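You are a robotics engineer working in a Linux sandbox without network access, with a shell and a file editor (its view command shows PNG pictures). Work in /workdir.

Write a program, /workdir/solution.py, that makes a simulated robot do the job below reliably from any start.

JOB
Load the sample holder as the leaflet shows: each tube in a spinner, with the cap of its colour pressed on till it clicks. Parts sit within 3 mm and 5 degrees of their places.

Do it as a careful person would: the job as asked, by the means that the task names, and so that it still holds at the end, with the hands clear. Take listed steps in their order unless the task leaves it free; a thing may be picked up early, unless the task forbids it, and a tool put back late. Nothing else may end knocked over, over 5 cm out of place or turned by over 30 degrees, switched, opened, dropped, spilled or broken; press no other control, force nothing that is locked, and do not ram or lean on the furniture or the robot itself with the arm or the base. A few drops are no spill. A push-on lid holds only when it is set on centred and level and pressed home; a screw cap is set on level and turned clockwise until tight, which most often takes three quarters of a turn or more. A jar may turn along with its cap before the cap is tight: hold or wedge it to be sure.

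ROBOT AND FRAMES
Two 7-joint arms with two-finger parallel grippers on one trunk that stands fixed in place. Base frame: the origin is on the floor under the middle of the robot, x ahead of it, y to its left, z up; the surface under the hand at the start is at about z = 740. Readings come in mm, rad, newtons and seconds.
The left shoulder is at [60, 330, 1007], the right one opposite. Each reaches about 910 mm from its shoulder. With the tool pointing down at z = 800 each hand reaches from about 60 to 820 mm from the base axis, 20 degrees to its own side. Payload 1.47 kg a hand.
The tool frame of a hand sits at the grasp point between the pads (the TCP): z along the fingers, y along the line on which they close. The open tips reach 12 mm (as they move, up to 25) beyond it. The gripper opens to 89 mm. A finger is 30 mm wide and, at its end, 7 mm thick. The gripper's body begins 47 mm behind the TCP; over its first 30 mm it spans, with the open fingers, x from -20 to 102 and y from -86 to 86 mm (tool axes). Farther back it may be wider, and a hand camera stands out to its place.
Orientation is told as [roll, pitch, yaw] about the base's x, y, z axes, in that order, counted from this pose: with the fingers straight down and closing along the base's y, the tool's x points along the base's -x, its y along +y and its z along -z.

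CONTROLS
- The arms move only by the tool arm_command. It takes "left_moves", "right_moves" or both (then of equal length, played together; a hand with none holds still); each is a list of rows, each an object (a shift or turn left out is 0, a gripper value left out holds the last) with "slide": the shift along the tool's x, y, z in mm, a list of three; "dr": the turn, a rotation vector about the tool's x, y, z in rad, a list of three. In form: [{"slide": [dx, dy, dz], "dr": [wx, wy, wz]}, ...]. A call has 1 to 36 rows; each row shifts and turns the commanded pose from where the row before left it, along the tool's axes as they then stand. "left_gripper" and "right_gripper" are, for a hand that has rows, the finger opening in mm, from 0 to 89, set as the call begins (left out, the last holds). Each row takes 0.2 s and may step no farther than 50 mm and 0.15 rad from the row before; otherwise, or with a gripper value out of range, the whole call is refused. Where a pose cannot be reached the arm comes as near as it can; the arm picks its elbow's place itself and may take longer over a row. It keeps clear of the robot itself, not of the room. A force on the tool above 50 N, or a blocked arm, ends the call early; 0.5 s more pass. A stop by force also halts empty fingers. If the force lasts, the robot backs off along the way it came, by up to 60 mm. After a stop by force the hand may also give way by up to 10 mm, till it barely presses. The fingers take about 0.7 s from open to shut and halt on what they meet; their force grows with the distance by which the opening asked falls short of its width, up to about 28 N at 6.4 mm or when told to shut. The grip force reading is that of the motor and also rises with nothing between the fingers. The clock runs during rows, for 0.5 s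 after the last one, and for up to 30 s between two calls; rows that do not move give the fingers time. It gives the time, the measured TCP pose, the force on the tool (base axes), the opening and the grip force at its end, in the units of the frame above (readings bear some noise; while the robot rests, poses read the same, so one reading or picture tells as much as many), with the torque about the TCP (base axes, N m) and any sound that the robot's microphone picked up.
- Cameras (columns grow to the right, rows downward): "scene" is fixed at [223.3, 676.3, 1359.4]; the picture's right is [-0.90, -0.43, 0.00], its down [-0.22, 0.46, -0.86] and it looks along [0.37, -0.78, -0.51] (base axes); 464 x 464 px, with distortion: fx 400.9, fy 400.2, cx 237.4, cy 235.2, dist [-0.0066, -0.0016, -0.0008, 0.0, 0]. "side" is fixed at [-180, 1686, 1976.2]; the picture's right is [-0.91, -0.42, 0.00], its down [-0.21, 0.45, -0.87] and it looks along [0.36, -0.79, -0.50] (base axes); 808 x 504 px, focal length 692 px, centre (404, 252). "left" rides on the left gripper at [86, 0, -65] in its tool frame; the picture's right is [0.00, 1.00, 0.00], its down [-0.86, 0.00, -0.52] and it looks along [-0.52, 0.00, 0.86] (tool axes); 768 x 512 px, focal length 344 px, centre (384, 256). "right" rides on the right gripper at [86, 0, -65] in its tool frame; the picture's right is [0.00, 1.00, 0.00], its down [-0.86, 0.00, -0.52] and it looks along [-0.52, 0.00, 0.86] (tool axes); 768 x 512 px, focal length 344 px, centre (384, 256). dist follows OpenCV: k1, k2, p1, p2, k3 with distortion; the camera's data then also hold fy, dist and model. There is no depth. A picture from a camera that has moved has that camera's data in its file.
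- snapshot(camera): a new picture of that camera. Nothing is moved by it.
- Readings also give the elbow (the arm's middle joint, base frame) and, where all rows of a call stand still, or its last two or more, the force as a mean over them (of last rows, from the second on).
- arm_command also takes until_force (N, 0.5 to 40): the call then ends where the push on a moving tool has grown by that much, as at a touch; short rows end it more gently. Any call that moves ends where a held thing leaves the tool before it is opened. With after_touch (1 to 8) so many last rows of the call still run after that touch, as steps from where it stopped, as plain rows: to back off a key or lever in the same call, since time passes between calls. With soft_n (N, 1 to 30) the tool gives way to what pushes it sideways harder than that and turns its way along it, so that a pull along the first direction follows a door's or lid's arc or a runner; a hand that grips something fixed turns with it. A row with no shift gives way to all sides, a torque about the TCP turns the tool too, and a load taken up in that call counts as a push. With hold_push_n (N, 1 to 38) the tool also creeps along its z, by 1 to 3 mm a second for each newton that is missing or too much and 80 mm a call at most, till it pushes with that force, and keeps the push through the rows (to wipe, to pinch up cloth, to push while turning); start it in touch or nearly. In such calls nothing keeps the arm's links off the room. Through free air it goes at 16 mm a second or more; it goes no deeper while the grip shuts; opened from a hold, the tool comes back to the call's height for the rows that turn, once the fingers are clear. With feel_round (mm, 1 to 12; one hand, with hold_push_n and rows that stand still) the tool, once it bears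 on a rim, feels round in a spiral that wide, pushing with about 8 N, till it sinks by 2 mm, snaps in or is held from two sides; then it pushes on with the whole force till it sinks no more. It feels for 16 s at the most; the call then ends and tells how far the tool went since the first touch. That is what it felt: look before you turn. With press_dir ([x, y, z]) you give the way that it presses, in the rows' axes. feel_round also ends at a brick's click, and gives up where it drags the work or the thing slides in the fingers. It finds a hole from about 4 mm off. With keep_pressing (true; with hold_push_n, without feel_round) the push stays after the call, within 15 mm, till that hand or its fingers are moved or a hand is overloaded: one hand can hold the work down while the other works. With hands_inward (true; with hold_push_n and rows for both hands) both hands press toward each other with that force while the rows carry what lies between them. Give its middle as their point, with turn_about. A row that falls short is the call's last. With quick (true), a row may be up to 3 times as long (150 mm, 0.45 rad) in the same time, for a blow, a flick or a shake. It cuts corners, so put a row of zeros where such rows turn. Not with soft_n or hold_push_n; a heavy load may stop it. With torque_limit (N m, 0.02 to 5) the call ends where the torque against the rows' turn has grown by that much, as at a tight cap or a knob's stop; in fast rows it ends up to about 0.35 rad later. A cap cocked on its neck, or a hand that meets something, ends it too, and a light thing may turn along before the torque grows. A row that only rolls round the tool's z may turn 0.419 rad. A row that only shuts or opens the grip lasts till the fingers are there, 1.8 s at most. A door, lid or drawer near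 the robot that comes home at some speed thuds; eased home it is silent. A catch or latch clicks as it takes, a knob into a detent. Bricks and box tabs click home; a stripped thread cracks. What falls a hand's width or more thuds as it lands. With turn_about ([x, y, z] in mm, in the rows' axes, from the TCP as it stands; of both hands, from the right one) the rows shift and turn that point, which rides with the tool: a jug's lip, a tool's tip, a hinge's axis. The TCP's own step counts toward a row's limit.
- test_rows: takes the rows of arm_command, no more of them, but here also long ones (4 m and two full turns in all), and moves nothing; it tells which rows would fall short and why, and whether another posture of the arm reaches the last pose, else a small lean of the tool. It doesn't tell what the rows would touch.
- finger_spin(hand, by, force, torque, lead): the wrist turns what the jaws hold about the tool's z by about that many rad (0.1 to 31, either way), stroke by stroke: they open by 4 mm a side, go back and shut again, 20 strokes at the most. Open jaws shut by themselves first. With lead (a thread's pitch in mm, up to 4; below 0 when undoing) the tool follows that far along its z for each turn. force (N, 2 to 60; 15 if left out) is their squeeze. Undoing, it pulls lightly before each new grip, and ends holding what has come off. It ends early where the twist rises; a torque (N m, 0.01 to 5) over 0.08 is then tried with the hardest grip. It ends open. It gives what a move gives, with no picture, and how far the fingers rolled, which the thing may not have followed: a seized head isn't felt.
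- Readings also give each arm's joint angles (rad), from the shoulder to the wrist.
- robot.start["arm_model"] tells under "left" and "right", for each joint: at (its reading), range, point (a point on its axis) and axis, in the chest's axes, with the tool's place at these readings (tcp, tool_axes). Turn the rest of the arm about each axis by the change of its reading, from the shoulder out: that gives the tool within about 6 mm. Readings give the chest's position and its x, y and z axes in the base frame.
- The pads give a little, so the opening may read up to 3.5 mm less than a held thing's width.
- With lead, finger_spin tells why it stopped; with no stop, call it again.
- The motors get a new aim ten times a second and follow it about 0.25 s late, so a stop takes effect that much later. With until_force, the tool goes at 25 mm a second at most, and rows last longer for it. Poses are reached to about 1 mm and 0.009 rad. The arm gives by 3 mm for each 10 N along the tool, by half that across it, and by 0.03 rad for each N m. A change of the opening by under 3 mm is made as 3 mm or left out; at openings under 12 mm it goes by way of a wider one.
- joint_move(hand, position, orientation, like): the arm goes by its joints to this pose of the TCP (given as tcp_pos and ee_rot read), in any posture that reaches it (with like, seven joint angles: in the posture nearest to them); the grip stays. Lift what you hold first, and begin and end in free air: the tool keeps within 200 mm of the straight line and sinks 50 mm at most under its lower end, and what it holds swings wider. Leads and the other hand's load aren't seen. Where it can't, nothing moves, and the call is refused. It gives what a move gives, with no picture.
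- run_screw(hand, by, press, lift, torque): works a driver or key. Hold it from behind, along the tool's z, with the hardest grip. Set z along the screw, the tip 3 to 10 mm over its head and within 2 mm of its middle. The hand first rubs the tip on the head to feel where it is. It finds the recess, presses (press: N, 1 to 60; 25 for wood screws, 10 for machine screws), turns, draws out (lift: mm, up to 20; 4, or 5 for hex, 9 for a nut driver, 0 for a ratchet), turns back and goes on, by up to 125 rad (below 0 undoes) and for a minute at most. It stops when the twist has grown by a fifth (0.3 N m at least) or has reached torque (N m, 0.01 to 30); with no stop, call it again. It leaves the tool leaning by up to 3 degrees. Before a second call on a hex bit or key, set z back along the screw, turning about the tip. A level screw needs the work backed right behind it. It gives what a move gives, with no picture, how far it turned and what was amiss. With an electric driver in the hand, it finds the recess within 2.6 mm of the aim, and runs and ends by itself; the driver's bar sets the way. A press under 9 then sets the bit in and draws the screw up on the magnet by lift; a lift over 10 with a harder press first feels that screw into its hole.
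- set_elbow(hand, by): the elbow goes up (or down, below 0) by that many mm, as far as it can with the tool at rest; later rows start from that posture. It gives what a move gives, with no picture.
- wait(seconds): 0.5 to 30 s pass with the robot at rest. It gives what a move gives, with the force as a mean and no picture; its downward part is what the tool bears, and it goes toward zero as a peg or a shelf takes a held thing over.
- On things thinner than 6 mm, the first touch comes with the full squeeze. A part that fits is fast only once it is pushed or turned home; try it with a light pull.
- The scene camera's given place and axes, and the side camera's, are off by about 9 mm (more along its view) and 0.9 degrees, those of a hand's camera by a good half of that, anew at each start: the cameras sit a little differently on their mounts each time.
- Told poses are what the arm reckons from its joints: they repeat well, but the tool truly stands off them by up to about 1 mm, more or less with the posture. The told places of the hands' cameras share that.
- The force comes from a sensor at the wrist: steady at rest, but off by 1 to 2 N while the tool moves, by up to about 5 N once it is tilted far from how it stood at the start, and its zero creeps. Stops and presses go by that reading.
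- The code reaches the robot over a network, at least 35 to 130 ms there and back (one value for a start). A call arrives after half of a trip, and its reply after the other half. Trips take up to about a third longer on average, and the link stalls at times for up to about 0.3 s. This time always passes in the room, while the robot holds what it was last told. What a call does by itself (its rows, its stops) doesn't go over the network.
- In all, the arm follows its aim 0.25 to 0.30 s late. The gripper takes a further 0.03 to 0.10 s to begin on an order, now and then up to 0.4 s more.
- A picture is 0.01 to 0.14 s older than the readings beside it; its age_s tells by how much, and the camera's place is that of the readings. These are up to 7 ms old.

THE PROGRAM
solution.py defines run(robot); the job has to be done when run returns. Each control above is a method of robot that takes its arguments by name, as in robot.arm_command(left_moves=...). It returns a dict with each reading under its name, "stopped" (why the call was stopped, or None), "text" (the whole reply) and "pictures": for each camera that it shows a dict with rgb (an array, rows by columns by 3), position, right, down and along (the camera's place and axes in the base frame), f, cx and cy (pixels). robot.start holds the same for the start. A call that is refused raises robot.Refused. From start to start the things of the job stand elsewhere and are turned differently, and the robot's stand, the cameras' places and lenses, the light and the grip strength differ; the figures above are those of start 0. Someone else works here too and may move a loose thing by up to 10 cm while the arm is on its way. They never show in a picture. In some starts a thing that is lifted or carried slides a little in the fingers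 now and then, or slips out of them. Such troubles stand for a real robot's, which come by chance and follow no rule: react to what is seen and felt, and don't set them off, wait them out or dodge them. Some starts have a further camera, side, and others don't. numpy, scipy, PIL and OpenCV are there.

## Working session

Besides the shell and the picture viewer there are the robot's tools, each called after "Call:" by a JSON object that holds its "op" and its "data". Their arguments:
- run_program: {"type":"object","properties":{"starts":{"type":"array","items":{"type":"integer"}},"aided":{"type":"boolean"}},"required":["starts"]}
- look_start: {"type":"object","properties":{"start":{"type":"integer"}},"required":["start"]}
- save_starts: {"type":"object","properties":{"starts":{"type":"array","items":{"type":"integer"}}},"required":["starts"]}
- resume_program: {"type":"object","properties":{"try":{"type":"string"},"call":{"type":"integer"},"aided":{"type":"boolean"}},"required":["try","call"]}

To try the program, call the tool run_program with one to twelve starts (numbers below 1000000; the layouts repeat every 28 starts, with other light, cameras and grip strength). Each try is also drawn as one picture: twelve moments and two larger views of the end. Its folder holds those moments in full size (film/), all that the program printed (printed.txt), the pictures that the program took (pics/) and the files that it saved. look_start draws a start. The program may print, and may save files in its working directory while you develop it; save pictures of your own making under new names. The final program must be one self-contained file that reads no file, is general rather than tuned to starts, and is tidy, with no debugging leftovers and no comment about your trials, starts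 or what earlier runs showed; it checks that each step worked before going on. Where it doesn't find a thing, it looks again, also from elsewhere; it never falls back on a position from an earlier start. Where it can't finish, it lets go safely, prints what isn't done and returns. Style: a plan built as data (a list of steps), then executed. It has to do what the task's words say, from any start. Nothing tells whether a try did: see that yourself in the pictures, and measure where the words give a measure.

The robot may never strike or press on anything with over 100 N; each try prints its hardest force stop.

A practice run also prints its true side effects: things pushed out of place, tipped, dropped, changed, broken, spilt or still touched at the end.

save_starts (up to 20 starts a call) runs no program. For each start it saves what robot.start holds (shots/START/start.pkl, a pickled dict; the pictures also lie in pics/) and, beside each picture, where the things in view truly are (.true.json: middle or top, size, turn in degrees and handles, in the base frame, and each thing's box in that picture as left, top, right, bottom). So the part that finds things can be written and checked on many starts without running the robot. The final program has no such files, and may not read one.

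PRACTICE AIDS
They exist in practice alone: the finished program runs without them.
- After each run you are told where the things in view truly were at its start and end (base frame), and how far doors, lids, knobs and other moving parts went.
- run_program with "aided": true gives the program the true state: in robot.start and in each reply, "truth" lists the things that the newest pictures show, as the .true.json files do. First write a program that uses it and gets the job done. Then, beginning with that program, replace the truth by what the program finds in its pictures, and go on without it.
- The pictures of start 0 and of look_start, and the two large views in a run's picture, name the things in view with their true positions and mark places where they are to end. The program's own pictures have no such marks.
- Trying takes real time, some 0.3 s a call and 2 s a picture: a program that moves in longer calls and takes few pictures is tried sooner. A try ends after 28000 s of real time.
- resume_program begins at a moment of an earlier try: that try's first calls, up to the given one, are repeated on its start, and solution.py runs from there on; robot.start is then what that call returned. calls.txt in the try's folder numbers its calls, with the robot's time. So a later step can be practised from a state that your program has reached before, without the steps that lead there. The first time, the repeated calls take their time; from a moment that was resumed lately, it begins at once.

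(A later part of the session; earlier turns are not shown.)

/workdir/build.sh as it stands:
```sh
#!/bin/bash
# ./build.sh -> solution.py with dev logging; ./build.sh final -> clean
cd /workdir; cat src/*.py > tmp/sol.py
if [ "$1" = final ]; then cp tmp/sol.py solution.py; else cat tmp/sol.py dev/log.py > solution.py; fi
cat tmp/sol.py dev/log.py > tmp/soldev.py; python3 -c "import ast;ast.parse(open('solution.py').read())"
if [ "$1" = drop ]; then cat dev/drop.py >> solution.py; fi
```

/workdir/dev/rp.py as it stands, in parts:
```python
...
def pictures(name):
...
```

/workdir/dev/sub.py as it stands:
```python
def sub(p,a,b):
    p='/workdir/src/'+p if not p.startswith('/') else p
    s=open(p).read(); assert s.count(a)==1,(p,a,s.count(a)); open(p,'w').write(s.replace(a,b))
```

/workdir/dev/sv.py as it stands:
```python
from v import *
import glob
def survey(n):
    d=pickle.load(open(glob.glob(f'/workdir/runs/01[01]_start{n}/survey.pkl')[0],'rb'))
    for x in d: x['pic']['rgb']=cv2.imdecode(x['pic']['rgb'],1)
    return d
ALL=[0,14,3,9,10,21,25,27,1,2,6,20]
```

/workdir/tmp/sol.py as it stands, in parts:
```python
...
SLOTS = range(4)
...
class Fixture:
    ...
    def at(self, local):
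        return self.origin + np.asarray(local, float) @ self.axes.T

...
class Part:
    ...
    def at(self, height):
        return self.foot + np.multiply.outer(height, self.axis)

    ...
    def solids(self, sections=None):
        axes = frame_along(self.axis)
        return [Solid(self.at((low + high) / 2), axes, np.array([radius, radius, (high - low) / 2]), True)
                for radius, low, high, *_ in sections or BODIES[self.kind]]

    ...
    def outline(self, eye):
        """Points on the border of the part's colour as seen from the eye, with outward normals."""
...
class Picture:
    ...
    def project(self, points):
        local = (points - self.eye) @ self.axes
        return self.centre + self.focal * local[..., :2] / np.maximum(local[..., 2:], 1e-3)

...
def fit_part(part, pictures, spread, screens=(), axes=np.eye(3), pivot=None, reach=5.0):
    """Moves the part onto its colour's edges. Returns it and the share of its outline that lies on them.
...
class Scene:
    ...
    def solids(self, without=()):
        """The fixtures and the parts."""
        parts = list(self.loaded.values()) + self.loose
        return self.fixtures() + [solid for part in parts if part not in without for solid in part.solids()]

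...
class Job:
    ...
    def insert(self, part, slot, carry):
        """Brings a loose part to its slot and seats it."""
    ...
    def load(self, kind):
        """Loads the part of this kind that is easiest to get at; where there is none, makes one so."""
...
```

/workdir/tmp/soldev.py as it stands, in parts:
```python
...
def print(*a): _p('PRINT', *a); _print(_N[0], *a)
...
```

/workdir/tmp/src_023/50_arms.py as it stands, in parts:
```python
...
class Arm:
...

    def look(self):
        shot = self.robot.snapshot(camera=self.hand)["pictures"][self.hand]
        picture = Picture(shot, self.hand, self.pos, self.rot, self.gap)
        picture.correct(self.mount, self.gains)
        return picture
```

```bash
cd /workdir && ls runs/*/rec.pkl | tr '\n' ' '; cat dev/lib.py | head -60; cat > tmp/aims.py <<'E'
import re,glob,numpy as np
rows=[]
for f in sorted(glob.glob('runs/02[012]_*/log.txt')+glob.glob('runs/01[789]_*/log.txt')):
    L=open(f).read().splitlines(); cur=None
    for l in L:
        w=l.split()
        if len(w)<2: continue
        if w[1]=='TAKE':
            cur=None
            if w[3]=='cap':
                m=re.search(r' ([lr]) ([\d.]+) w\d+ y(-?\d+) p(-?\d+) -> y(-?\d+) p(-?\d+)',l)
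                cur=dict(f=f.split('/')[1],col=w[2],hand=m[1],yaw=int(m[5]),pitch=int(m[6]),n=0,aim=None)
        elif cur and w[1]=='aim':
            v=np.array(re.findall(r'\[([^\]]*)\]',l)[0].split(),float); y=np.radians(cur['yaw'])
            cur['aim']=(v[0]*np.cos(y)+v[1]*np.sin(y), -v[0]*np.sin(y)+v[1]*np.cos(y)); cur['call']=int(w[0]); rows.append(cur)
        elif cur and cur['aim'] and w[1]=='feel' and w[3]=='4.0N' and w[4]=='True' and 'foot' in l and float(w[7])>6: cur['n']+=1
import pickle; pickle.dump(rows,open('tmp/aims.pkl','wb'))
print(len(rows), 'with rim', sum(r['n']>0 for r in rows))
for col in ('red','yellow','blue','green'):
    for ok in (True,False):
        a=np.array([r['aim'] for r in rows if r['col']==col and (r['n']==0)==ok])
        if len(a): print(col,'first' if ok else 'rim',len(a),a.mean(0).round(2),a.std(0).round(2))
for r in rows:
    if r['n']: print(r['f'],r['call'],r['col'],r['hand'],r['yaw'],r['pitch'],np.round(r['aim'],1),r['n'])
E
python3 tmp/aims.py
```

```text
runs/013_start1/rec.pkl runs/015_start1/rec.pkl runs/015_start2/rec.pkl runs/015_start4/rec.pkl runs/015_start6/rec.pkl runs/016_start0/rec.pkl runs/016_start14/rec.pkl runs/016_start27/rec.pkl runs/016_start3/rec.pkl runs/017_start33/rec.pkl runs/017_start35/rec.pkl runs/017_start36/rec.pkl runs/017_start37/rec.pkl runs/017_start38/rec.pkl runs/017_start55/rec.pkl runs/018_start39/rec.pkl runs/018_start40/rec.pkl runs/018_start41/rec.pkl runs/018_start43/rec.pkl runs/018_start44/rec.pkl runs/018_start45/rec.pkl runs/018_start46/rec.pkl runs/018_start63/rec.pkl runs/019_start47/rec.pkl runs/019_start48/rec.pkl runs/019_start50/rec.pkl runs/019_start51/rec.pkl runs/019_start52/rec.pkl runs/019_start53/rec.pkl runs/019_start54/rec.pkl runs/019_start83/rec.pkl runs/020_start57/rec.pkl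 runs/020_start58/rec.pkl runs/020_start60/rec.pkl runs/020_start62/rec.pkl runs/020_start77/rec.pkl runs/021_start56/rec.pkl runs/021_start58/rec.pkl runs/021_start59/rec.pkl runs/021_start61/rec.pkl runs/021_start64/rec.pkl runs/021_start65/rec.pkl runs/022_start112/rec.pkl runs/022_start115/rec.pkl runs/022_start121/rec.pkl runs/022_start122/rec.pkl runs/022_start126/rec.pkl runs/022_start133/rec.pkl runs/022_start137/rec.pkl runs/022_start139/rec.pkl import sys,time; sys.path.insert(0,'/workdir/tmp'); sys.path.insert(0,'/workdir/dev')
from sol import *
from sv import survey,ALL,grid,gam,pickle
np.set_printoptions(precision=2,suppress=True,linewidth=200)
def pics(n):
    out=[];T={}
    for x in survey(n):
        h=x['hand'];r=x['read']
        out.append(Picture(x['pic'],h,np.array(r[h+'_tcp_pos']),Rotation.from_euler('xyz',r[h+'_ee_rot']).as_matrix()@TOOL_DOWN,r[h+'_finger_gap']))
        for t in x['truth']: T[(t['name'],tuple(t['centre']))]=t
    return out,list(T.values())
def cal(n):
    P,T=pics(n); m,H=calibrate(P,740)
    for h in HANDS:
        g=colour_gains([p for p in P if p.hand==h])
        for p in P:
            if p.hand==h:p.correct(m[h],g)
    return P,T,m,H
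def overlay(p,parts,S=5,pad=12,centre=None,size=None,screens=()):
    pts=np.vstack([q.outline(p.eye)[0] for q in parts]); uv=p.project(pts)
    lo=np.maximum(uv.min(0)-pad,0).astype(int); hi=np.minimum(uv.max(0)+pad,[767,511]).astype(int)
    im=cv2.resize(gam(p.rgb[lo[1]:hi[1],lo[0]:hi[0]].astype(np.uint8),.7),None,fx=S,fy=S,interpolation=cv2.INTER_CUBIC)
    for u,s in zip((uv-lo+.5)*S-.5,p.sees(pts,screens)): cv2.circle(im,(round(u[0]),round(u[1])),1,(255,0,255) if s else (0,255,255),-1)
    return im
144 with rim 32
red first 25 [ 0.28 -0.21] [0.57 0.71]
red rim 11 [0.92 0.5 ] [1.31 1.16]
yellow first 28 [ 0.46 -0.25] [0.65 0.6 ]
yellow rim 8 [ 0.23 -0.12] [1.22 1.14]
blue first 26 [ 0.3  -0.06] [0.66 0.76]
blue rim 10 [0.98 0.3 ] [1.02 0.63]
green first 33 [ 0.52 -0.13] [0.78 0.51]
green rim 3 [0.95 0.06] [0.47 0.48]
017_start37 435 red l -90 -14 [0.8 0. ] 2
018_start39 276 red r 60 -25 [-0.4 -0.5] 2
018_start41 273 red r 75 -14 [ 1.7 -0. ] 2
018_start41 313 yellow r 60 -14 [0.3 0.8] 4
018_start41 364 green r -15 -15 [0.3 0.5] 2
018_start43 280 red r 60 -35 [-2.2  1. ] 2
018_start43 344 yellow r 0 -35 [-0.4 -0.1] 2
018_start44 252 blue l 0 -16 [1.6 1. ] 6
018_start44 363 yellow r 60 -15 [ 1.6 -1.3] 2
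018_start45 245 yellow l -60 -15 [ 2.5 -1.6] 2
018_start45 310 green r 90 -25 [1.  0.2] 2
018_start45 345 red r 60 -15 [2.3 1.6] 2
018_start46 298 blue r 60 -15 [1.6 0.3] 2
018_start46 334 green r -30 -15 [ 1.5 -0.6] 2
018_start46 372 red l 0 -15 [ 1.4 -0.5] 2
019_start47 304 blue r -15 -14 [ 1.4 -0.1] 2
019_start50 292 red l 15 -15 [ 0.4 -0.3] 2
019_start50 356 yellow r -15 -25 [0.6 0.4] 2
019_start53 364 yellow r 60 -15 [-1.6  0.2] 2
019_start53 399 blue r 90 -24 [-0.9  0.4] 2
020_start57 459 blue r 0 -15 [1.3 0.1] 1
020_start60 513 blue l 30 -15 [-0.4 -0.8] 1
020_start60 539 red l 30 -1 [ 1.7 -0.5] 1
020_start62 438 yellow r 90 -36 [-0.7 -1.3] 5
020_start62 514 blue r -15 -15 [ 1.2 -0.2] 1
021_start59 665 yellow l -45 -15 [-0.4  2. ] 4
021_start59 707 red l 30 0 [1.5 2.6] 4
021_start65 731 red l 30 -16 [ 0.3 -0.5] 1
022_start112 377 blue r 60 -14 [0.9 1.6] 4
022_start115 357 red l 30 -1 [2.8 2.5] 10
022_start115 437 blue r 75 -15 [2.9 0.4] 1
022_start126 508 blue r 105 -15 [0.4 0.3] 1
```

```bash
cd /workdir && ./build.sh && ./build.sh final && cat > tmp/aimv.py <<'E'
import sys; sys.path.insert(0,'/workdir/dev')
from rp import *
out=[]
for name,call,slot in (('022_start115',357,0),('022_start115',437,2),('022_start112',377,2),('021_start59',707,0),('021_start59',665,1),('020_start62',438,1)):
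    P,sc=pictures(name); p=P[call]
    home=sc.home('tube',slot)
    for s in SLOTS:
        sc.loaded['spinner',s]=sc.home('spinner',s)
    screens=sc.solids()
    base,m=fit_part(home,[p],[1.5,1.5,.1,.4,.4,.4],screens,reach=3)
    print(name,call,base.at(178)-home.at(178),m,'eye',p.eye-home.at(178), sc.holder.origin)
    tiles=[]
    c=p.project(home.at(140)).astype(int); lo=c-[35,70]; hi=c+[35,70]; S_=6
    im=cv2.resize(gam(p.rgb[lo[1]:hi[1],lo[0]:hi[0]].astype(np.uint8),.8),None,fx=S_,fy=S_,interpolation=cv2.INTER_CUBIC)
    for part,col in ((home,(255,255,255)),(base,(255,0,255))):
        pts=part.outline(p.eye)[0]; a=np.linspace(0,6.28,24); pts=np.vstack([pts,part.at(178)+5*np.c_[np.cos(a),np.sin(a),0*a]])
        for u in (p.project(pts)-lo+.5)*S_-.5: cv2.circle(im,(round(u[0]),round(u[1])),1,col,-1)
    out.append(im)
cv2.imwrite('tmp/aimv.png',np.vstack([np.hstack(out[:3]),np.hstack(out[3:])])[...,::-1])
E
python3 tmp/aimv.py
```

```text
022_start115 357 [1.15 3.53 0.01] 0.9454959999648432 eye [-82.71 -44.01 132.76] [644.95  40.63 740.  ]
022_start115 437 [0.35 2.91 0.01] 0.9332057617502042 eye [-30.87 -86.74  98.05] [644.95  40.63 740.  ]
022_start112 377 [-0.99  1.57  0.  ] 0.9723919759594233 eye [-55.73 -90.57 101.37] [644.59  39.43 740.  ]
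021_start59 707 [-0.02  2.98  0.  ] 0.8843544719220131 eye [-76.61 -42.6  125.13] [644.76  40.14 740.  ]
021_start59 665 [ 1.12  1.66 -0.  ] 0.9248257021362639 eye [-73.84  75.7  102.68] [644.76  40.14 740.  ]
020_start62 438 [ 1.31 -0.65 -0.  ] 0.7373035373376633 eye [  -3.35 -120.69   68.57] [644.99  40.97 740.  ]
```

View /workdir/tmp/aimv.png

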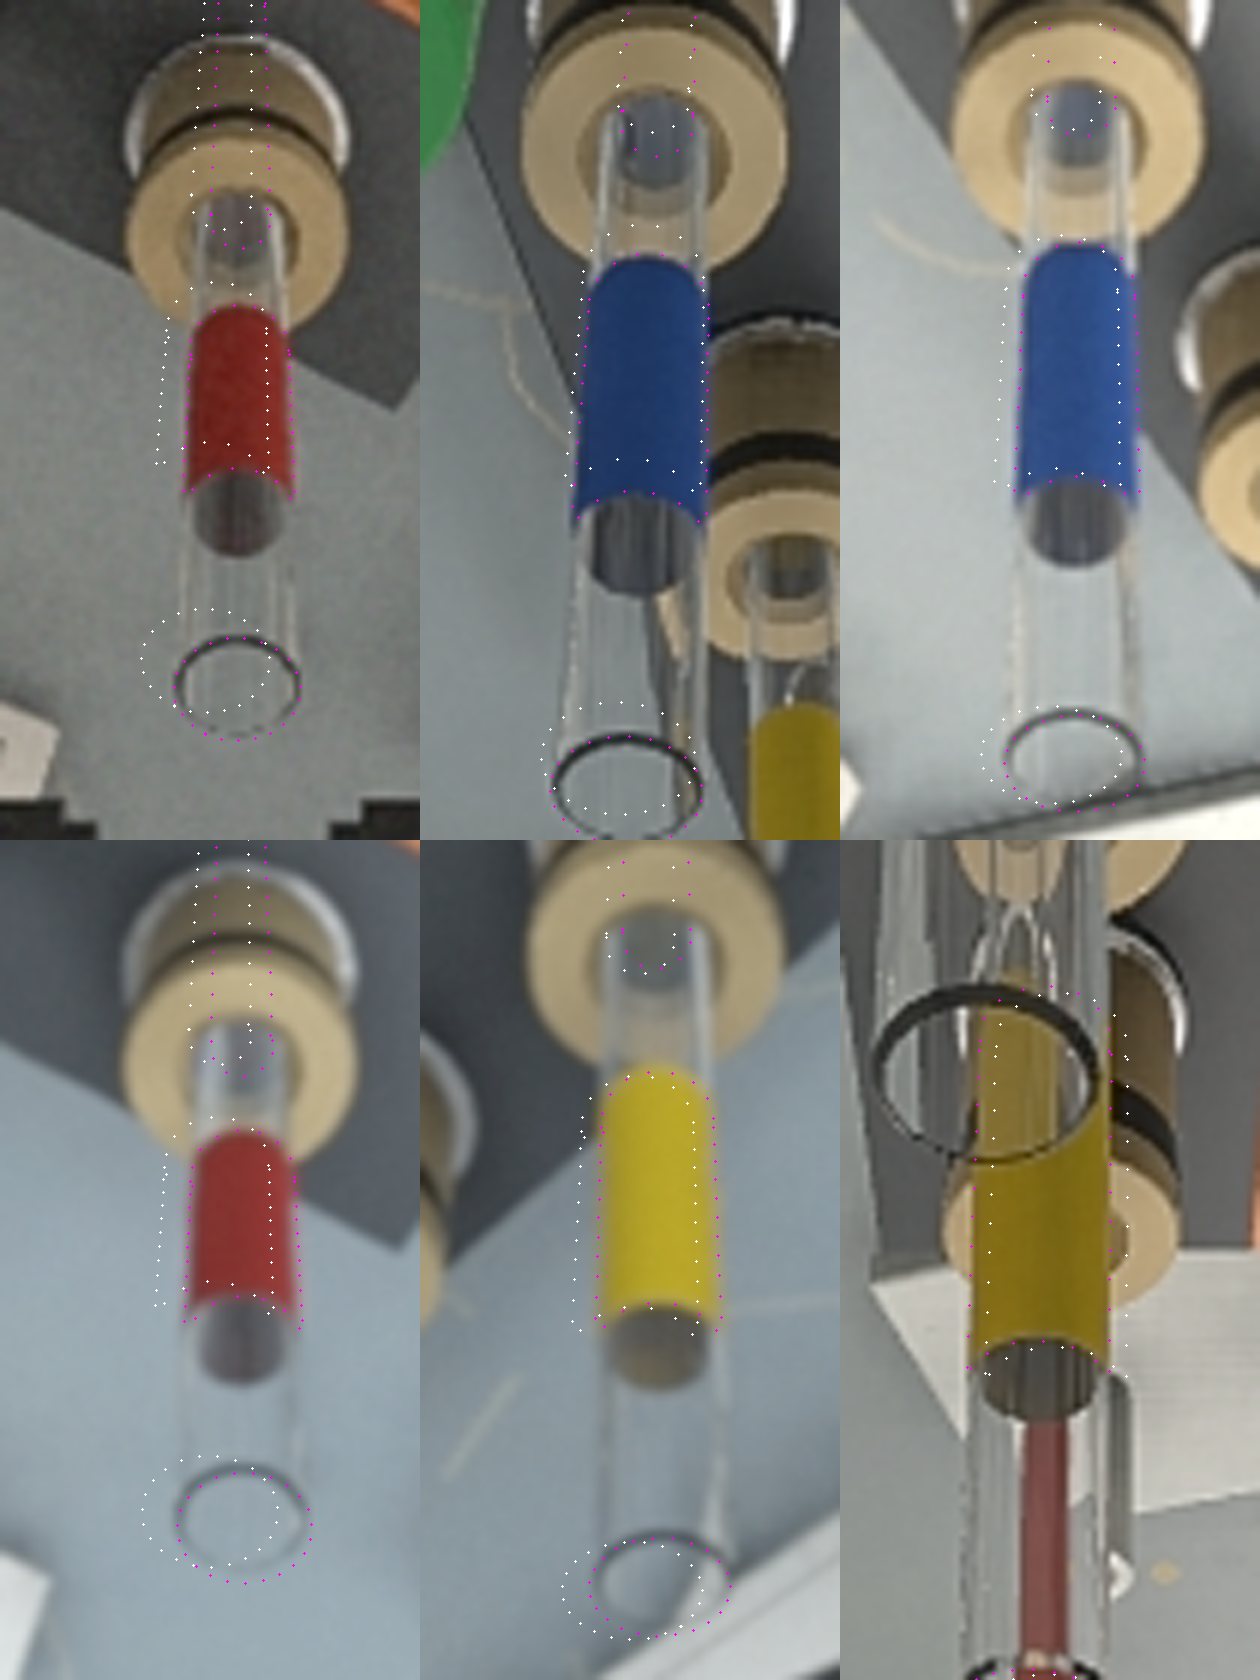

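```bash
cd /workdir && cat > tmp/settle.py <<'E'
import sys,pickle,numpy as np
np.set_printoptions(precision=2,suppress=True,linewidth=200)
for name,call in (('022_start115',357),('022_start115',437),('022_start112',377),('021_start59',707),('021_start59',665)):
    start,log=pickle.load(open(f'/workdir/runs/{name}/rec.pkl','rb'))
    h=log[call-1][1]['camera']; print(name,call,h)
    for i in range(call-3,call+2):
        n,a,r=log[i-1]
        extra=''
        if n=='snapshot': v=r['pictures'][h]; extra=f"eye {np.array(v['position'])} age {v.get('age_s')} keys {[k for k in r if k!='pictures'][:12]}"
        if n=='joint_move': extra=f"goal {np.array(a['position'])} {np.array(a['orientation'])}"
        print('  ',i,n,r.get('time_s'),r.get(h+'_tcp_pos'),r.get(h+'_ee_rot'),extra)
E
python3 tmp/settle.py
```

```text
022_start115 357 left
   354 arm_command 590.4 [584.8, -86.8, 827.7] [0.002, 0.0, 0.262] 
   355 joint_move 592.4 [584.1, -86.8, 1016.8] [-0.129, -0.068, 0.265] goal [ 584.52  -87.02 1018.38] [-0.13 -0.07  0.27]
   356 joint_move 593.5 [644.3, 118.7, 989.3] [0.002, -0.01, 0.524] goal [644.61 118.52 990.44] [ 0.   -0.01  0.52]
   357 snapshot None None None eye [ 568.7   76.  1052.4] age 0.121 keys ['stopped', 'text', 'taken']
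   358 arm_command 595.4 [647.1, 122.6, 969.8] [0.003, -0.002, 0.524] 
022_start115 437 right
   434 arm_command 684.5 [657.2, -108.1, 830.0] [0.0, -0.262, 1.571] 
   435 joint_move 685.7 [657.1, -108.0, 1018.9] [-0.152, -0.3, 1.614] goal [ 657.01 -107.26 1019.38] [-0.15 -0.3   1.61]
   436 joint_move 687.1 [645.0, 12.8, 993.5] [-0.004, -0.26, 1.309] goal [644.34  12.2  993.48] [-0.   -0.26  1.31]
   437 snapshot None None None eye [ 617.9  -82.7 1033.9] age 0.105 keys ['stopped', 'text', 'taken']
   438 arm_command 688.2 [643.7, 14.8, 963.9] [-0.005, -0.26, 1.311] 
022_start112 377 right
   374 arm_command 612.9 [734.9, -123.5, 830.7] [-0.002, -0.261, 0.787] 
   375 joint_move 614.0 [735.1, -124.2, 951.7] [-0.002, -0.261, 0.785] goal [ 735.03 -123.45  951.  ] [-0.   -0.26  0.79]
   376 joint_move 615.0 [643.2, 10.8, 992.9] [0.0, -0.253, 1.047] goal [643.4  11.4 993.5] [ 0.   -0.25  1.05]
   377 snapshot None None None eye [ 592.   -74.3 1034.4] age 0.03 keys ['stopped', 'text', 'taken']
   378 arm_command 616.1 [641.9, 13.5, 964.8] [0.0, -0.253, 1.047] 
021_start59 707 left
   704 arm_command 1228.0 [584.5, -87.1, 826.0] [0.0, 0.002, 0.263] 
   705 joint_move 1229.1 [585.7, -86.5, 1018.6] [-0.138, -0.072, 0.267] goal [ 584.96  -85.99 1015.9 ] [-0.13 -0.07  0.27]
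   706 joint_move 1230.2 [644.5, 118.6, 991.8] [-0.002, -0.007, 0.527] goal [644.4  118.07 990.44] [ 0.   -0.01  0.52]
   707 snapshot None None None eye [ 569.8   76.5 1054.6] age 0.104 keys ['stopped', 'text', 'taken', 'truth']
   708 arm_command 1232.0 [644.5, 120.6, 961.3] [0.002, -0.005, 0.524] 
021_start59 665 left
   662 arm_command 1172.4 [486.6, -252.3, 830.8] [0.002, -0.258, -1.569] 
   663 joint_move 1173.5 [486.5, -251.9, 951.0] [0.054, -0.398, -1.581] goal [ 486.38 -252.45  950.68] [ 0.05 -0.4  -1.59]
   664 joint_move 1174.6 [642.6, 68.0, 992.5] [0.002, -0.256, -0.789] goal [642.91  67.91 993.48] [ 0.   -0.26 -0.79]
   665 snapshot None None None eye [ 572.3  140.2 1032.7] age 0.104 keys ['stopped', 'text', 'taken', 'truth']
   666 arm_command 1175.7 [645.3, 68.8, 966.4] [0.0, -0.26, -0.783] 
```

```bash
cd /workdir && cat > tmp/settle2.py <<'E'
import re,glob,pickle,numpy as np
np.set_printoptions(precision=2,suppress=True,linewidth=200)
out=[]
for f in sorted(glob.glob('runs/02[012]_*/log.txt')+glob.glob('runs/01[89]_*/log.txt')):
    start,log=pickle.load(open(f.replace('log.txt','rec.pkl'),'rb'))
    kind=None
    for l in open(f):
        w=l.split()
        if len(w)>2 and w[1]=='TAKE': kind='spinner' if w[2]=='spinner' else w[3]
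        if len(w)>2 and w[1]=='aim':
            c=int(w[0]); v=np.array(re.findall(r'\[([^\]]*)\]',l)[0].split(),float)
            n,a,r=log[c-1]
            if n!='snapshot' or log[c-2][0]!='joint_move' or isinstance(log[c-3][2],str) or isinstance(log[c-2][2],str): continue
            h=a['camera']; p1=log[c-2][2].get(h+'_tcp_pos'); p0=log[c-3][2].get(h+'_tcp_pos')
            if p0 is None: continue
            d=(np.array(p1)-p0)[:2]; L=np.linalg.norm(d)
            if L<40: continue
            d/=L; dt=log[c-2][2]['time_s']-log[c-3][2]['time_s']
            out.append((('spinner','tube','cap').index(kind),r['pictures'][h]['age_s'],v[:2]@d,v[0]*d[1]-v[1]*d[0],L/dt))
out=np.array(out)
for k,kind in enumerate(('spinner','tube','cap')):
    for lo,hi in ((0,.05),(.05,.09),(.09,.2)):
        a=out[(out[:,0]==k)&(out[:,1]>=lo)&(out[:,1]<hi)]
        print(kind,lo,hi,len(a),'along travel',a[:,2].mean().round(2),a[:,2].std().round(2),'across',a[:,3].mean().round(2),a[:,3].std().round(2))
E
python3 tmp/settle2.py
```

```text
spinner 0 0.05 61 along travel 0.15 0.71 across 0.04 0.57
spinner 0.05 0.09 10 along travel 0.75 1.22 across 0.1 0.4
spinner 0.09 0.2 8 along travel 1.11 1.35 across 0.13 0.9
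tube 0 0.05 52 along travel -0.12 0.7 across -0.48 0.83
tube 0.05 0.09 10 along travel 0.35 1.12 across -0.18 1.09
tube 0.09 0.2 12 along travel 1.99 1.95 across -0.51 1.13
cap 0 0.05 75 along travel 0.02 0.82 across 0.17 0.7
cap 0.05 0.09 10 along travel 0.21 0.55 across 0.44 0.67
cap 0.09 0.2 17 along travel 0.78 1.48 across 0.48 1.02
```

```bash
cd /workdir && python3 - <<'E'
import sys; sys.path.insert(0,'dev')
from sub import sub
sub('src/50_arms.py','''    def look(self):
        shot =''','''    def look(self):
        """A picture of the hand's camera. Since it lags behind the readings, the arm first comes to rest."""
        self.call(self.robot.wait, seconds=0.5)
        shot =''')
E
tail -9 src/50_arms.py; ./build.sh
```

```text
            self.move(target - self.pos)

    def look(self):
        shot = self.robot.snapshot(camera=self.hand)["pictures"][self.hand]
        picture = Picture(shot, self.hand, self.pos, self.rot, self.gap)
        picture.correct(self.mount, self.gains)
        return picture

Traceback (most recent call last):
  File "<stdin>", line 3, in <module>
  File "/workdir/dev/sub.py", line 3, in sub
    s=open(p).read(); assert s.count(a)==1,(p,a,s.count(a)); open(p,'w').write(s.replace(a,b))
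      ~~~~^^^
FileNotFoundError: [Errno 2] No such file or directory: '/workdir/src/src/50_arms.py'
```

Call:
{"op": "run_program", "data": {"starts": [224,115,59,231,232,233,234]}}

```text
start 224: the program ran to its end; ended at 837 s after 548 calls; force stops 0; side effects: none; picture: runs/024_start224/film.png
truly, at the start (base frame, mm): spinner middle [741.0, -19.0, 767.0], turned -36.0 degrees; spinner middle [579.0, 125.0, 767.0], turned 139.0 degrees; spinner middle [512.0, -102.0, 767.0], turned 97.0 degrees; spinner middle [576.0, -90.0, 767.0], turned -39.0 degrees; red sample tube middle [734.0, 240.0, 841.0], turned -102.0 degrees; yellow sample tube middle [632.0, 261.0, 841.0], turned -102.0 degrees; blue sample tube middle [784.0, 229.0, 841.0], turned -102.0 degrees; green sample tube middle [683.0, 250.0, 841.0], turned -102.0 degrees; red cap middle [607.0, -288.0, 747.0], turned 38.0 degrees; yellow cap middle [457.0, -243.0, 747.0], turned 101.0 degrees; blue cap middle [740.0, -121.0, 747.0], turned -135.0 degrees; green cap middle [740.0, -175.0, 747.0], turned -164.0 degrees; thumb nut middle [540.0, 570.0, 767.0], turned -90.0 degrees; thumb nut middle [540.0, 510.0, 767.0], turned -90.0 degrees; thumb nut middle [605.0, 570.0, 767.0], turned -90.0 degrees; thumb nut middle [605.0, 510.0, 767.0], turned -90.0 degrees
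truly, at the end (base frame, mm): spinner middle [645.0, -39.0, 816.0], turned -31.0 degrees; spinner middle [645.0, 14.0, 816.0], turned 121.0 degrees; spinner middle [644.0, 118.0, 816.0], turned 120.0 degrees; spinner middle [645.0, 66.0, 816.0], turned -30.0 degrees; red sample tube middle [645.0, 118.0, 841.0], turned -114.0 degrees; yellow sample tube middle [645.0, 67.0, 841.0], turned -41.0 degrees; blue sample tube middle [645.0, 14.0, 841.0], turned -133.0 degrees; green sample tube middle [645.0, -39.0, 841.0], turned -133.0 degrees; red cap middle [644.0, 118.0, 927.0], turned -135.0 degrees; yellow cap middle [645.0, 66.0, 927.0], turned 154.0 degrees; blue cap middle [646.0, 14.0, 927.0], turned -143.0 degrees; green cap middle [645.0, -39.0, 927.0], turned 172.0 degrees; thumb nut middle [540.0, 510.0, 767.0], turned -90.0 degrees; thumb nut middle [540.0, 570.0, 767.0], turned -90.0 degrees
417 load cap 4 of 4: the blue cap did not go into slot 3
548 done: the holder is loaded
calls 548 cpu 87

start 115: the program ran to its end; ended at 1018 s after 609 calls; force stops 0; side effects: none; picture: runs/024_start115/film.png
truly, at the start (base frame, mm): spinner middle [730.0, 19.0, 767.0], turned -149.0 degrees; spinner middle [722.0, -94.0, 767.0], turned 157.0 degrees; spinner middle [563.0, 40.0, 767.0], turned -38.0 degrees; spinner middle [738.0, -149.0, 767.0], turned 52.0 degrees; red sample tube middle [672.0, 263.0, 841.0], turned -89.0 degrees; yellow sample tube middle [568.0, 261.0, 841.0], turned -89.0 degrees; blue sample tube middle [724.0, 264.0, 841.0], turned -89.0 degrees; green sample tube middle [620.0, 262.0, 841.0], turned -89.0 degrees; red cap middle [585.0, -87.0, 747.0], turned 17.0 degrees; yellow cap middle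 [487.0, -255.0, 747.0], turned -60.0 degrees; blue cap middle [657.0, -107.0, 747.0], turned 78.0 degrees; green cap middle [764.0, -232.0, 747.0], turned -67.0 degrees; thumb nut middle [540.0, 570.0, 767.0], turned -90.0 degrees; thumb nut middle [540.0, 510.0, 767.0], turned -90.0 degrees; thumb nut middle [605.0, 570.0, 767.0], turned -90.0 degrees; thumb nut middle [605.0, 510.0, 767.0], turned -90.0 degrees
truly, at the end (base frame, mm): spinner middle [645.0, 14.0, 816.0], turned -151.0 degrees; spinner middle [645.0, 66.0, 816.0], turned -180.0 degrees; spinner middle [645.0, 119.0, 816.0], turned 10.0 degrees; spinner middle [645.0, -38.0, 816.0], turned 59.0 degrees; red sample tube middle [645.0, 119.0, 841.0], turned -103.0 degrees; yellow sample tube middle [645.0, 65.0, 841.0], turned 1.0 degrees; blue sample tube middle [645.0, 14.0, 841.0], turned -104.0 degrees; green sample tube middle [645.0, -38.0, 841.0], turned -44.0 degrees; red cap middle [645.0, 119.0, 926.0], turned 16.0 degrees; yellow cap middle [645.0, 65.0, 926.0], turned -165.0 degrees; blue cap middle [645.0, 14.0, 926.0], turned 64.0 degrees; green cap middle [645.0, -38.0, 927.0], turned 159.0 degrees; thumb nut middle [540.0, 510.0, 767.0], turned -90.0 degrees; thumb nut middle [540.0, 570.0, 767.0], turned -90.0 degrees
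70 bring out what the spinners would hem in: the green cap slipped out of the fingers
435 load cap 2 of 4: the yellow cap did not go into slot 2
609 done: the holder is loaded
calls 609 cpu 115

start 59: the program ran to its end; ended at 885 s after 550 calls; force stops 0; side effects: none; picture: runs/024_start59/film.png
truly, at the start (base frame, mm): spinner middle [730.0, 19.0, 767.0], turned -149.0 degrees; spinner middle [722.0, -94.0, 767.0], turned 157.0 degrees; spinner middle [563.0, 40.0, 767.0], turned -38.0 degrees; spinner middle [738.0, -149.0, 767.0], turned 52.0 degrees; red sample tube middle [672.0, 263.0, 841.0], turned -89.0 degrees; yellow sample tube middle [568.0, 261.0, 841.0], turned -89.0 degrees; blue sample tube middle [724.0, 264.0, 841.0], turned -89.0 degrees; green sample tube middle [620.0, 262.0, 841.0], turned -89.0 degrees; red cap middle [585.0, -87.0, 747.0], turned 17.0 degrees; yellow cap middle [487.0, -255.0, 747.0], turned -60.0 degrees; blue cap middle [657.0, -107.0, 747.0], turned 78.0 degrees; green cap middle [764.0, -232.0, 747.0], turned -67.0 degrees; thumb nut middle [540.0, 570.0, 767.0], turned -90.0 degrees; thumb nut middle [540.0, 510.0, 767.0], turned -90.0 degrees; thumb nut middle [605.0, 570.0, 767.0], turned -90.0 degrees; thumb nut middle [605.0, 510.0, 767.0], turned -90.0 degrees
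truly, at the end (base frame, mm): spinner middle [645.0, 14.0, 816.0], turned -150.0 degrees; spinner middle [645.0, 66.0, 816.0], turned 159.0 degrees; spinner middle [645.0, 118.0, 816.0], turned -74.0 degrees; spinner middle [645.0, -37.0, 816.0], turned 61.0 degrees; red sample tube middle [644.0, 118.0, 841.0], turned -104.0 degrees; yellow sample tube middle [645.0, 66.0, 841.0], turned 2.0 degrees; blue sample tube middle [644.0, 14.0, 841.0], turned -104.0 degrees; green sample tube middle [645.0, -37.0, 841.0], turned -179.0 degrees; red cap middle [644.0, 118.0, 926.0], turned 32.0 degrees; yellow cap middle [645.0, 66.0, 926.0], turned -29.0 degrees; blue cap middle [645.0, 14.0, 927.0], turned 64.0 degrees; green cap middle [645.0, -38.0, 927.0], turned -13.0 degrees; thumb nut middle [540.0, 510.0, 767.0], turned -90.0 degrees; thumb nut middle [540.0, 570.0, 767.0], turned -90.0 degrees
108 load spinner 2 of 4: the spinner slipped out of the fingers
343 load cap 1 of 4: the fingers shut to 0 mm, not on the green cap
550 done: the holder is loaded
calls 550 cpu 100

start 231: the program ran to its end; ended at 951 s after 538 calls; force stops 0; side effects: none; picture: runs/024_start231/film.png
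truly, at the start (base frame, mm): spinner middle [493.0, 132.0, 767.0], turned 54.0 degrees; spinner middle [705.0, 45.0, 767.0], turned 169.0 degrees; spinner middle [563.0, 6.0, 767.0], turned 44.0 degrees; spinner middle [669.0, -299.0, 767.0], turned -89.0 degrees; red sample tube middle [765.0, 263.0, 841.0], turned -85.0 degrees; yellow sample tube middle [661.0, 254.0, 841.0], turned -85.0 degrees; blue sample tube middle [816.0, 268.0, 841.0], turned -85.0 degrees; green sample tube middle [713.0, 259.0, 841.0], turned -85.0 degrees; red cap middle [500.0, 85.0, 747.0], turned -39.0 degrees; yellow cap middle [516.0, -188.0, 759.0], turned -37.0 degrees; blue cap middle [574.0, 53.0, 747.0], turned -71.0 degrees; green cap middle [490.0, -150.0, 759.0], turned 0.0 degrees; thumb nut middle [540.0, 570.0, 767.0], turned -90.0 degrees; thumb nut middle [540.0, 510.0, 767.0], turned -90.0 degrees; thumb nut middle [605.0, 570.0, 767.0], turned -90.0 degrees; spinner board middle [536.0, -195.0, 757.0], turned -97.0 degrees
truly, at the end (base frame, mm): spinner middle [645.0, 118.0, 816.0], turned 100.0 degrees; spinner middle [660.0, 45.0, 765.0], turned 90.0 degrees; spinner middle [645.0, 66.0, 816.0], turned 119.0 degrees; spinner middle [645.0, 14.0, 816.0], turned -149.0 degrees; red sample tube middle [765.0, 263.0, 841.0], turned -85.0 degrees; yellow sample tube middle [661.0, 254.0, 841.0], turned -85.0 degrees; blue sample tube middle [816.0, 268.0, 841.0], turned -85.0 degrees; green sample tube middle [713.0, 259.0, 841.0], turned -85.0 degrees; red cap middle [500.0, 85.0, 747.0], turned -39.0 degrees; yellow cap middle [446.0, -29.0, 747.0], turned -22.0 degrees; blue cap middle [574.0, 53.0, 747.0], turned -71.0 degrees; green cap middle [401.0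, 60.0, 747.0], turned 15.0 degrees; thumb nut middle [540.0, 510.0, 767.0], turned -90.0 degrees; spinner board middle [536.0, -195.0, 757.0], turned -97.0 degrees; thumb nut middle [540.0, 570.0, 767.0], turned -90.0 degrees
156 load spinner 4 of 4: the spinner slipped out of the fingers
196 load spinner 4 of 4: no spinner that the hands can reach is in view
234 load spinner 4 of 4: no spinner that the hands can reach is in view
272 load spinner 4 of 4: no spinner that the hands can reach is in view
310 load spinner 4 of 4: no spinner that the hands can reach is in view
348 load spinner 4 of 4: no spinner that the hands can reach is in view
386 load spinner 4 of 4: no spinner that the hands can reach is in view
424 load spinner 4 of 4: no spinner that the hands can reach is in view
462 load spinner 4 of 4: no spinner that the hands can reach is in view
500 load spinner 4 of 4: no spinner that the hands can reach is in view
538 not done: load spinner 4 of 4; bring out what the tubes would hem in; load tube 1 of 4; load tube 2 of 4; load tube 3 of 4; load tube 4 of 4; load cap 1 of 4; load cap 2 of 4; load cap 3 of 4; load cap 4 of 4
calls 538 cpu 217

start 232: the program ran to its end; ended at 603 s after 390 calls; force stops 0; side effects: none; picture: runs/024_start232/film.png
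truly, at the start (base frame, mm): spinner middle [524.0, -41.0, 767.0], turned 140.0 degrees; spinner middle [731.0, 56.0, 767.0], turned 23.0 degrees; spinner middle [595.0, -293.0, 767.0], turned -154.0 degrees; spinner middle [709.0, -308.0, 767.0], turned -100.0 degrees; red sample tube middle [768.0, 237.0, 841.0], turned -104.0 degrees; yellow sample tube middle [667.0, 263.0, 841.0], turned -104.0 degrees; blue sample tube middle [818.0, 224.0, 841.0], turned -104.0 degrees; green sample tube middle [717.0, 250.0, 841.0], turned -104.0 degrees; red cap middle [516.0, 56.0, 747.0], turned 8.0 degrees; yellow cap middle [553.0, -264.0, 759.0], turned 127.0 degrees; blue cap middle [591.0, 48.0, 747.0], turned -70.0 degrees; green cap middle [556.0, 1.0, 747.0], turned 46.0 degrees; thumb nut middle [540.0, 570.0, 767.0], turned -90.0 degrees; thumb nut middle [540.0, 510.0, 767.0], turned -90.0 degrees; thumb nut middle [605.0, 570.0, 767.0], turned -90.0 degrees; thumb nut middle [605.0, 510.0, 767.0], turned -90.0 degrees
truly, at the end (base frame, mm): spinner middle [644.0, 118.0, 816.0], turned -150.0 degrees; spinner middle [645.0, -38.0, 816.0], turned 8.0 degrees; spinner middle [644.0, 66.0, 816.0], turned 120.0 degrees; spinner middle [645.0, 14.0, 816.0], turned -67.0 degrees; red sample tube middle [645.0, 118.0, 841.0], turned -120.0 degrees; yellow sample tube middle [644.0, 66.0, 841.0], turned -119.0 degrees; blue sample tube middle [645.0, 14.0, 841.0], turned -149.0 degrees; green sample tube middle [645.0, -38.0, 841.0], turned -134.0 degrees; red cap middle [646.0, 118.0, 927.0], turned 21.0 degrees; yellow cap middle [645.0, 66.0, 927.0], turned -97.0 degrees; blue cap middle [646.0, 14.0, 927.0], turned -70.0 degrees; green cap middle [645.0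, -38.0, 927.0], turned 61.0 degrees; thumb nut middle [540.0, 510.0, 767.0], turned -90.0 degrees; thumb nut middle [540.0, 570.0, 767.0], turned -90.0 degrees
390 done: the holder is loaded
calls 390 cpu 56

start 233: the program ran to its end; ended at 798 s after 477 calls; force stops 0; side effects: none; picture: runs/024_start233/film.png
truly, at the start (base frame, mm): spinner middle [505.0, 20.0, 767.0], turned -94.0 degrees; spinner middle [749.0, -387.0, 767.0], turned 50.0 degrees; spinner middle [477.0, -370.0, 767.0], turned -126.0 degrees; spinner middle [495.0, -26.0, 767.0], turned -117.0 degrees; red sample tube middle [705.0, 158.0, 841.0], turned -87.0 degrees; yellow sample tube middle [601.0, 153.0, 841.0], turned -87.0 degrees; blue sample tube middle [757.0, 160.0, 841.0], turned -87.0 degrees; green sample tube middle [653.0, 156.0, 841.0], turned -87.0 degrees; red cap middle [547.0, -65.0, 747.0], turned -107.0 degrees; yellow cap middle [592.0, -145.0, 747.0], turned -156.0 degrees; blue cap middle [720.0, -64.0, 747.0], turned -14.0 degrees; green cap middle [545.0, -382.0, 747.0], turned 153.0 degrees; spinner board middle [532.0, -229.0, 757.0], turned -115.0 degrees; thumb nut middle [540.0, 410.0, 767.0], turned -90.0 degrees
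truly, at the end (base frame, mm): spinner middle [645.0, -86.0, 816.0], turned -56.0 degrees; spinner middle [645.0, -138.0, 816.0], turned 76.0 degrees; spinner middle [644.0, 18.0, 816.0], turned 180.0 degrees; spinner middle [646.0, -33.0, 816.0], turned -60.0 degrees; red sample tube middle [645.0, 19.0, 841.0], turned -102.0 degrees; yellow sample tube middle [646.0, -34.0, 841.0], turned -102.0 degrees; blue sample tube middle [645.0, -86.0, 841.0], turned -118.0 degrees; green sample tube middle [645.0, -137.0, 841.0], turned -135.0 degrees; red cap middle [645.0, 19.0, 927.0], turned -53.0 degrees; yellow cap middle [646.0, -33.0, 927.0], turned -17.0 degrees; blue cap middle [646.0, -85.0, 927.0], turned -7.0 degrees; green cap middle [646.0, -137.0, 927.0], turned -179.0 degrees; thumb nut middle [540.0, 410.0, 767.0], turned -90.0 degrees; thumb nut middle [540.0, 470.0, 767.0], turned -90.0 degrees; spinner board middle [532.0, -229.0, 757.0], turned -115.0 degrees; thumb nut middle [605.0, 410.0, 767.0], turned -90.0 degrees
287 load cap 1 of 4: the fingers shut to 0 mm, not on the yellow cap
477 done: the holder is loaded
calls 477 cpu 77

start 234: the program ran to its end; ended at 956 s after 578 calls; force stops 0; side effects: none; picture: runs/024_start234/film.png
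truly, at the start (base frame, mm): spinner middle [517.0, 130.0, 767.0], turned 142.0 degrees; spinner middle [743.0, -251.0, 767.0], turned -130.0 degrees; spinner middle [565.0, -297.0, 767.0], turned 161.0 degrees; spinner middle [725.0, 63.0, 753.0], turned -95.0 degrees; red sample tube middle [678.0, 237.0, 841.0], turned -115.0 degrees; yellow sample tube middle [583.0, 281.0, 841.0], turned -115.0 degrees; blue sample tube middle [725.0, 216.0, 841.0], turned -115.0 degrees; green sample tube middle [630.0, 259.0, 841.0], turned -115.0 degrees; red cap middle [490.0, 63.0, 747.0], turned -92.0 degrees; yellow cap middle [520.0, 33.0, 747.0], turned -109.0 degrees; blue cap middle [740.0, 32.0, 747.0], turned 178.0 degrees; green cap middle [571.0, 73.0, 747.0], turned 73.0 degrees; spinner board middle [615.0, -180.0, 757.0], turned -90.0 degrees
truly, at the end (base frame, mm): spinner middle [645.0, 66.0, 816.0], turned 126.0 degrees; spinner middle [645.0, -38.0, 816.0], turned -118.0 degrees; spinner middle [645.0, 14.0, 816.0], turned -88.0 degrees; spinner middle [646.0, 118.0, 816.0], turned -61.0 degrees; red sample tube middle [646.0, 118.0, 841.0], turned -129.0 degrees; yellow sample tube middle [646.0, 66.0, 841.0], turned -25.0 degrees; blue sample tube middle [645.0, 14.0, 841.0], turned -130.0 degrees; green sample tube middle [644.0, -38.0, 841.0], turned 155.0 degrees; red cap middle [646.0, 118.0, 926.0], turned -107.0 degrees; yellow cap middle [646.0, 66.0, 926.0], turned -154.0 degrees; blue cap middle [646.0, 15.0, 927.0], turned 89.0 degrees; green cap middle [644.0, -38.0, 926.0], turned 73.0 degrees; thumb nut middle [540.0, 510.0, 767.0], turned -90.0 degrees; thumb nut middle [540.0, 570.0, 767.0], turned -90.0 degrees
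305 load cap 1 of 4: the blue cap slipped out of the fingers
352 load cap 1 of 4: the fingers shut to 0 mm, not on the red cap
578 done: the holder is loaded
calls 578 cpu 113
```

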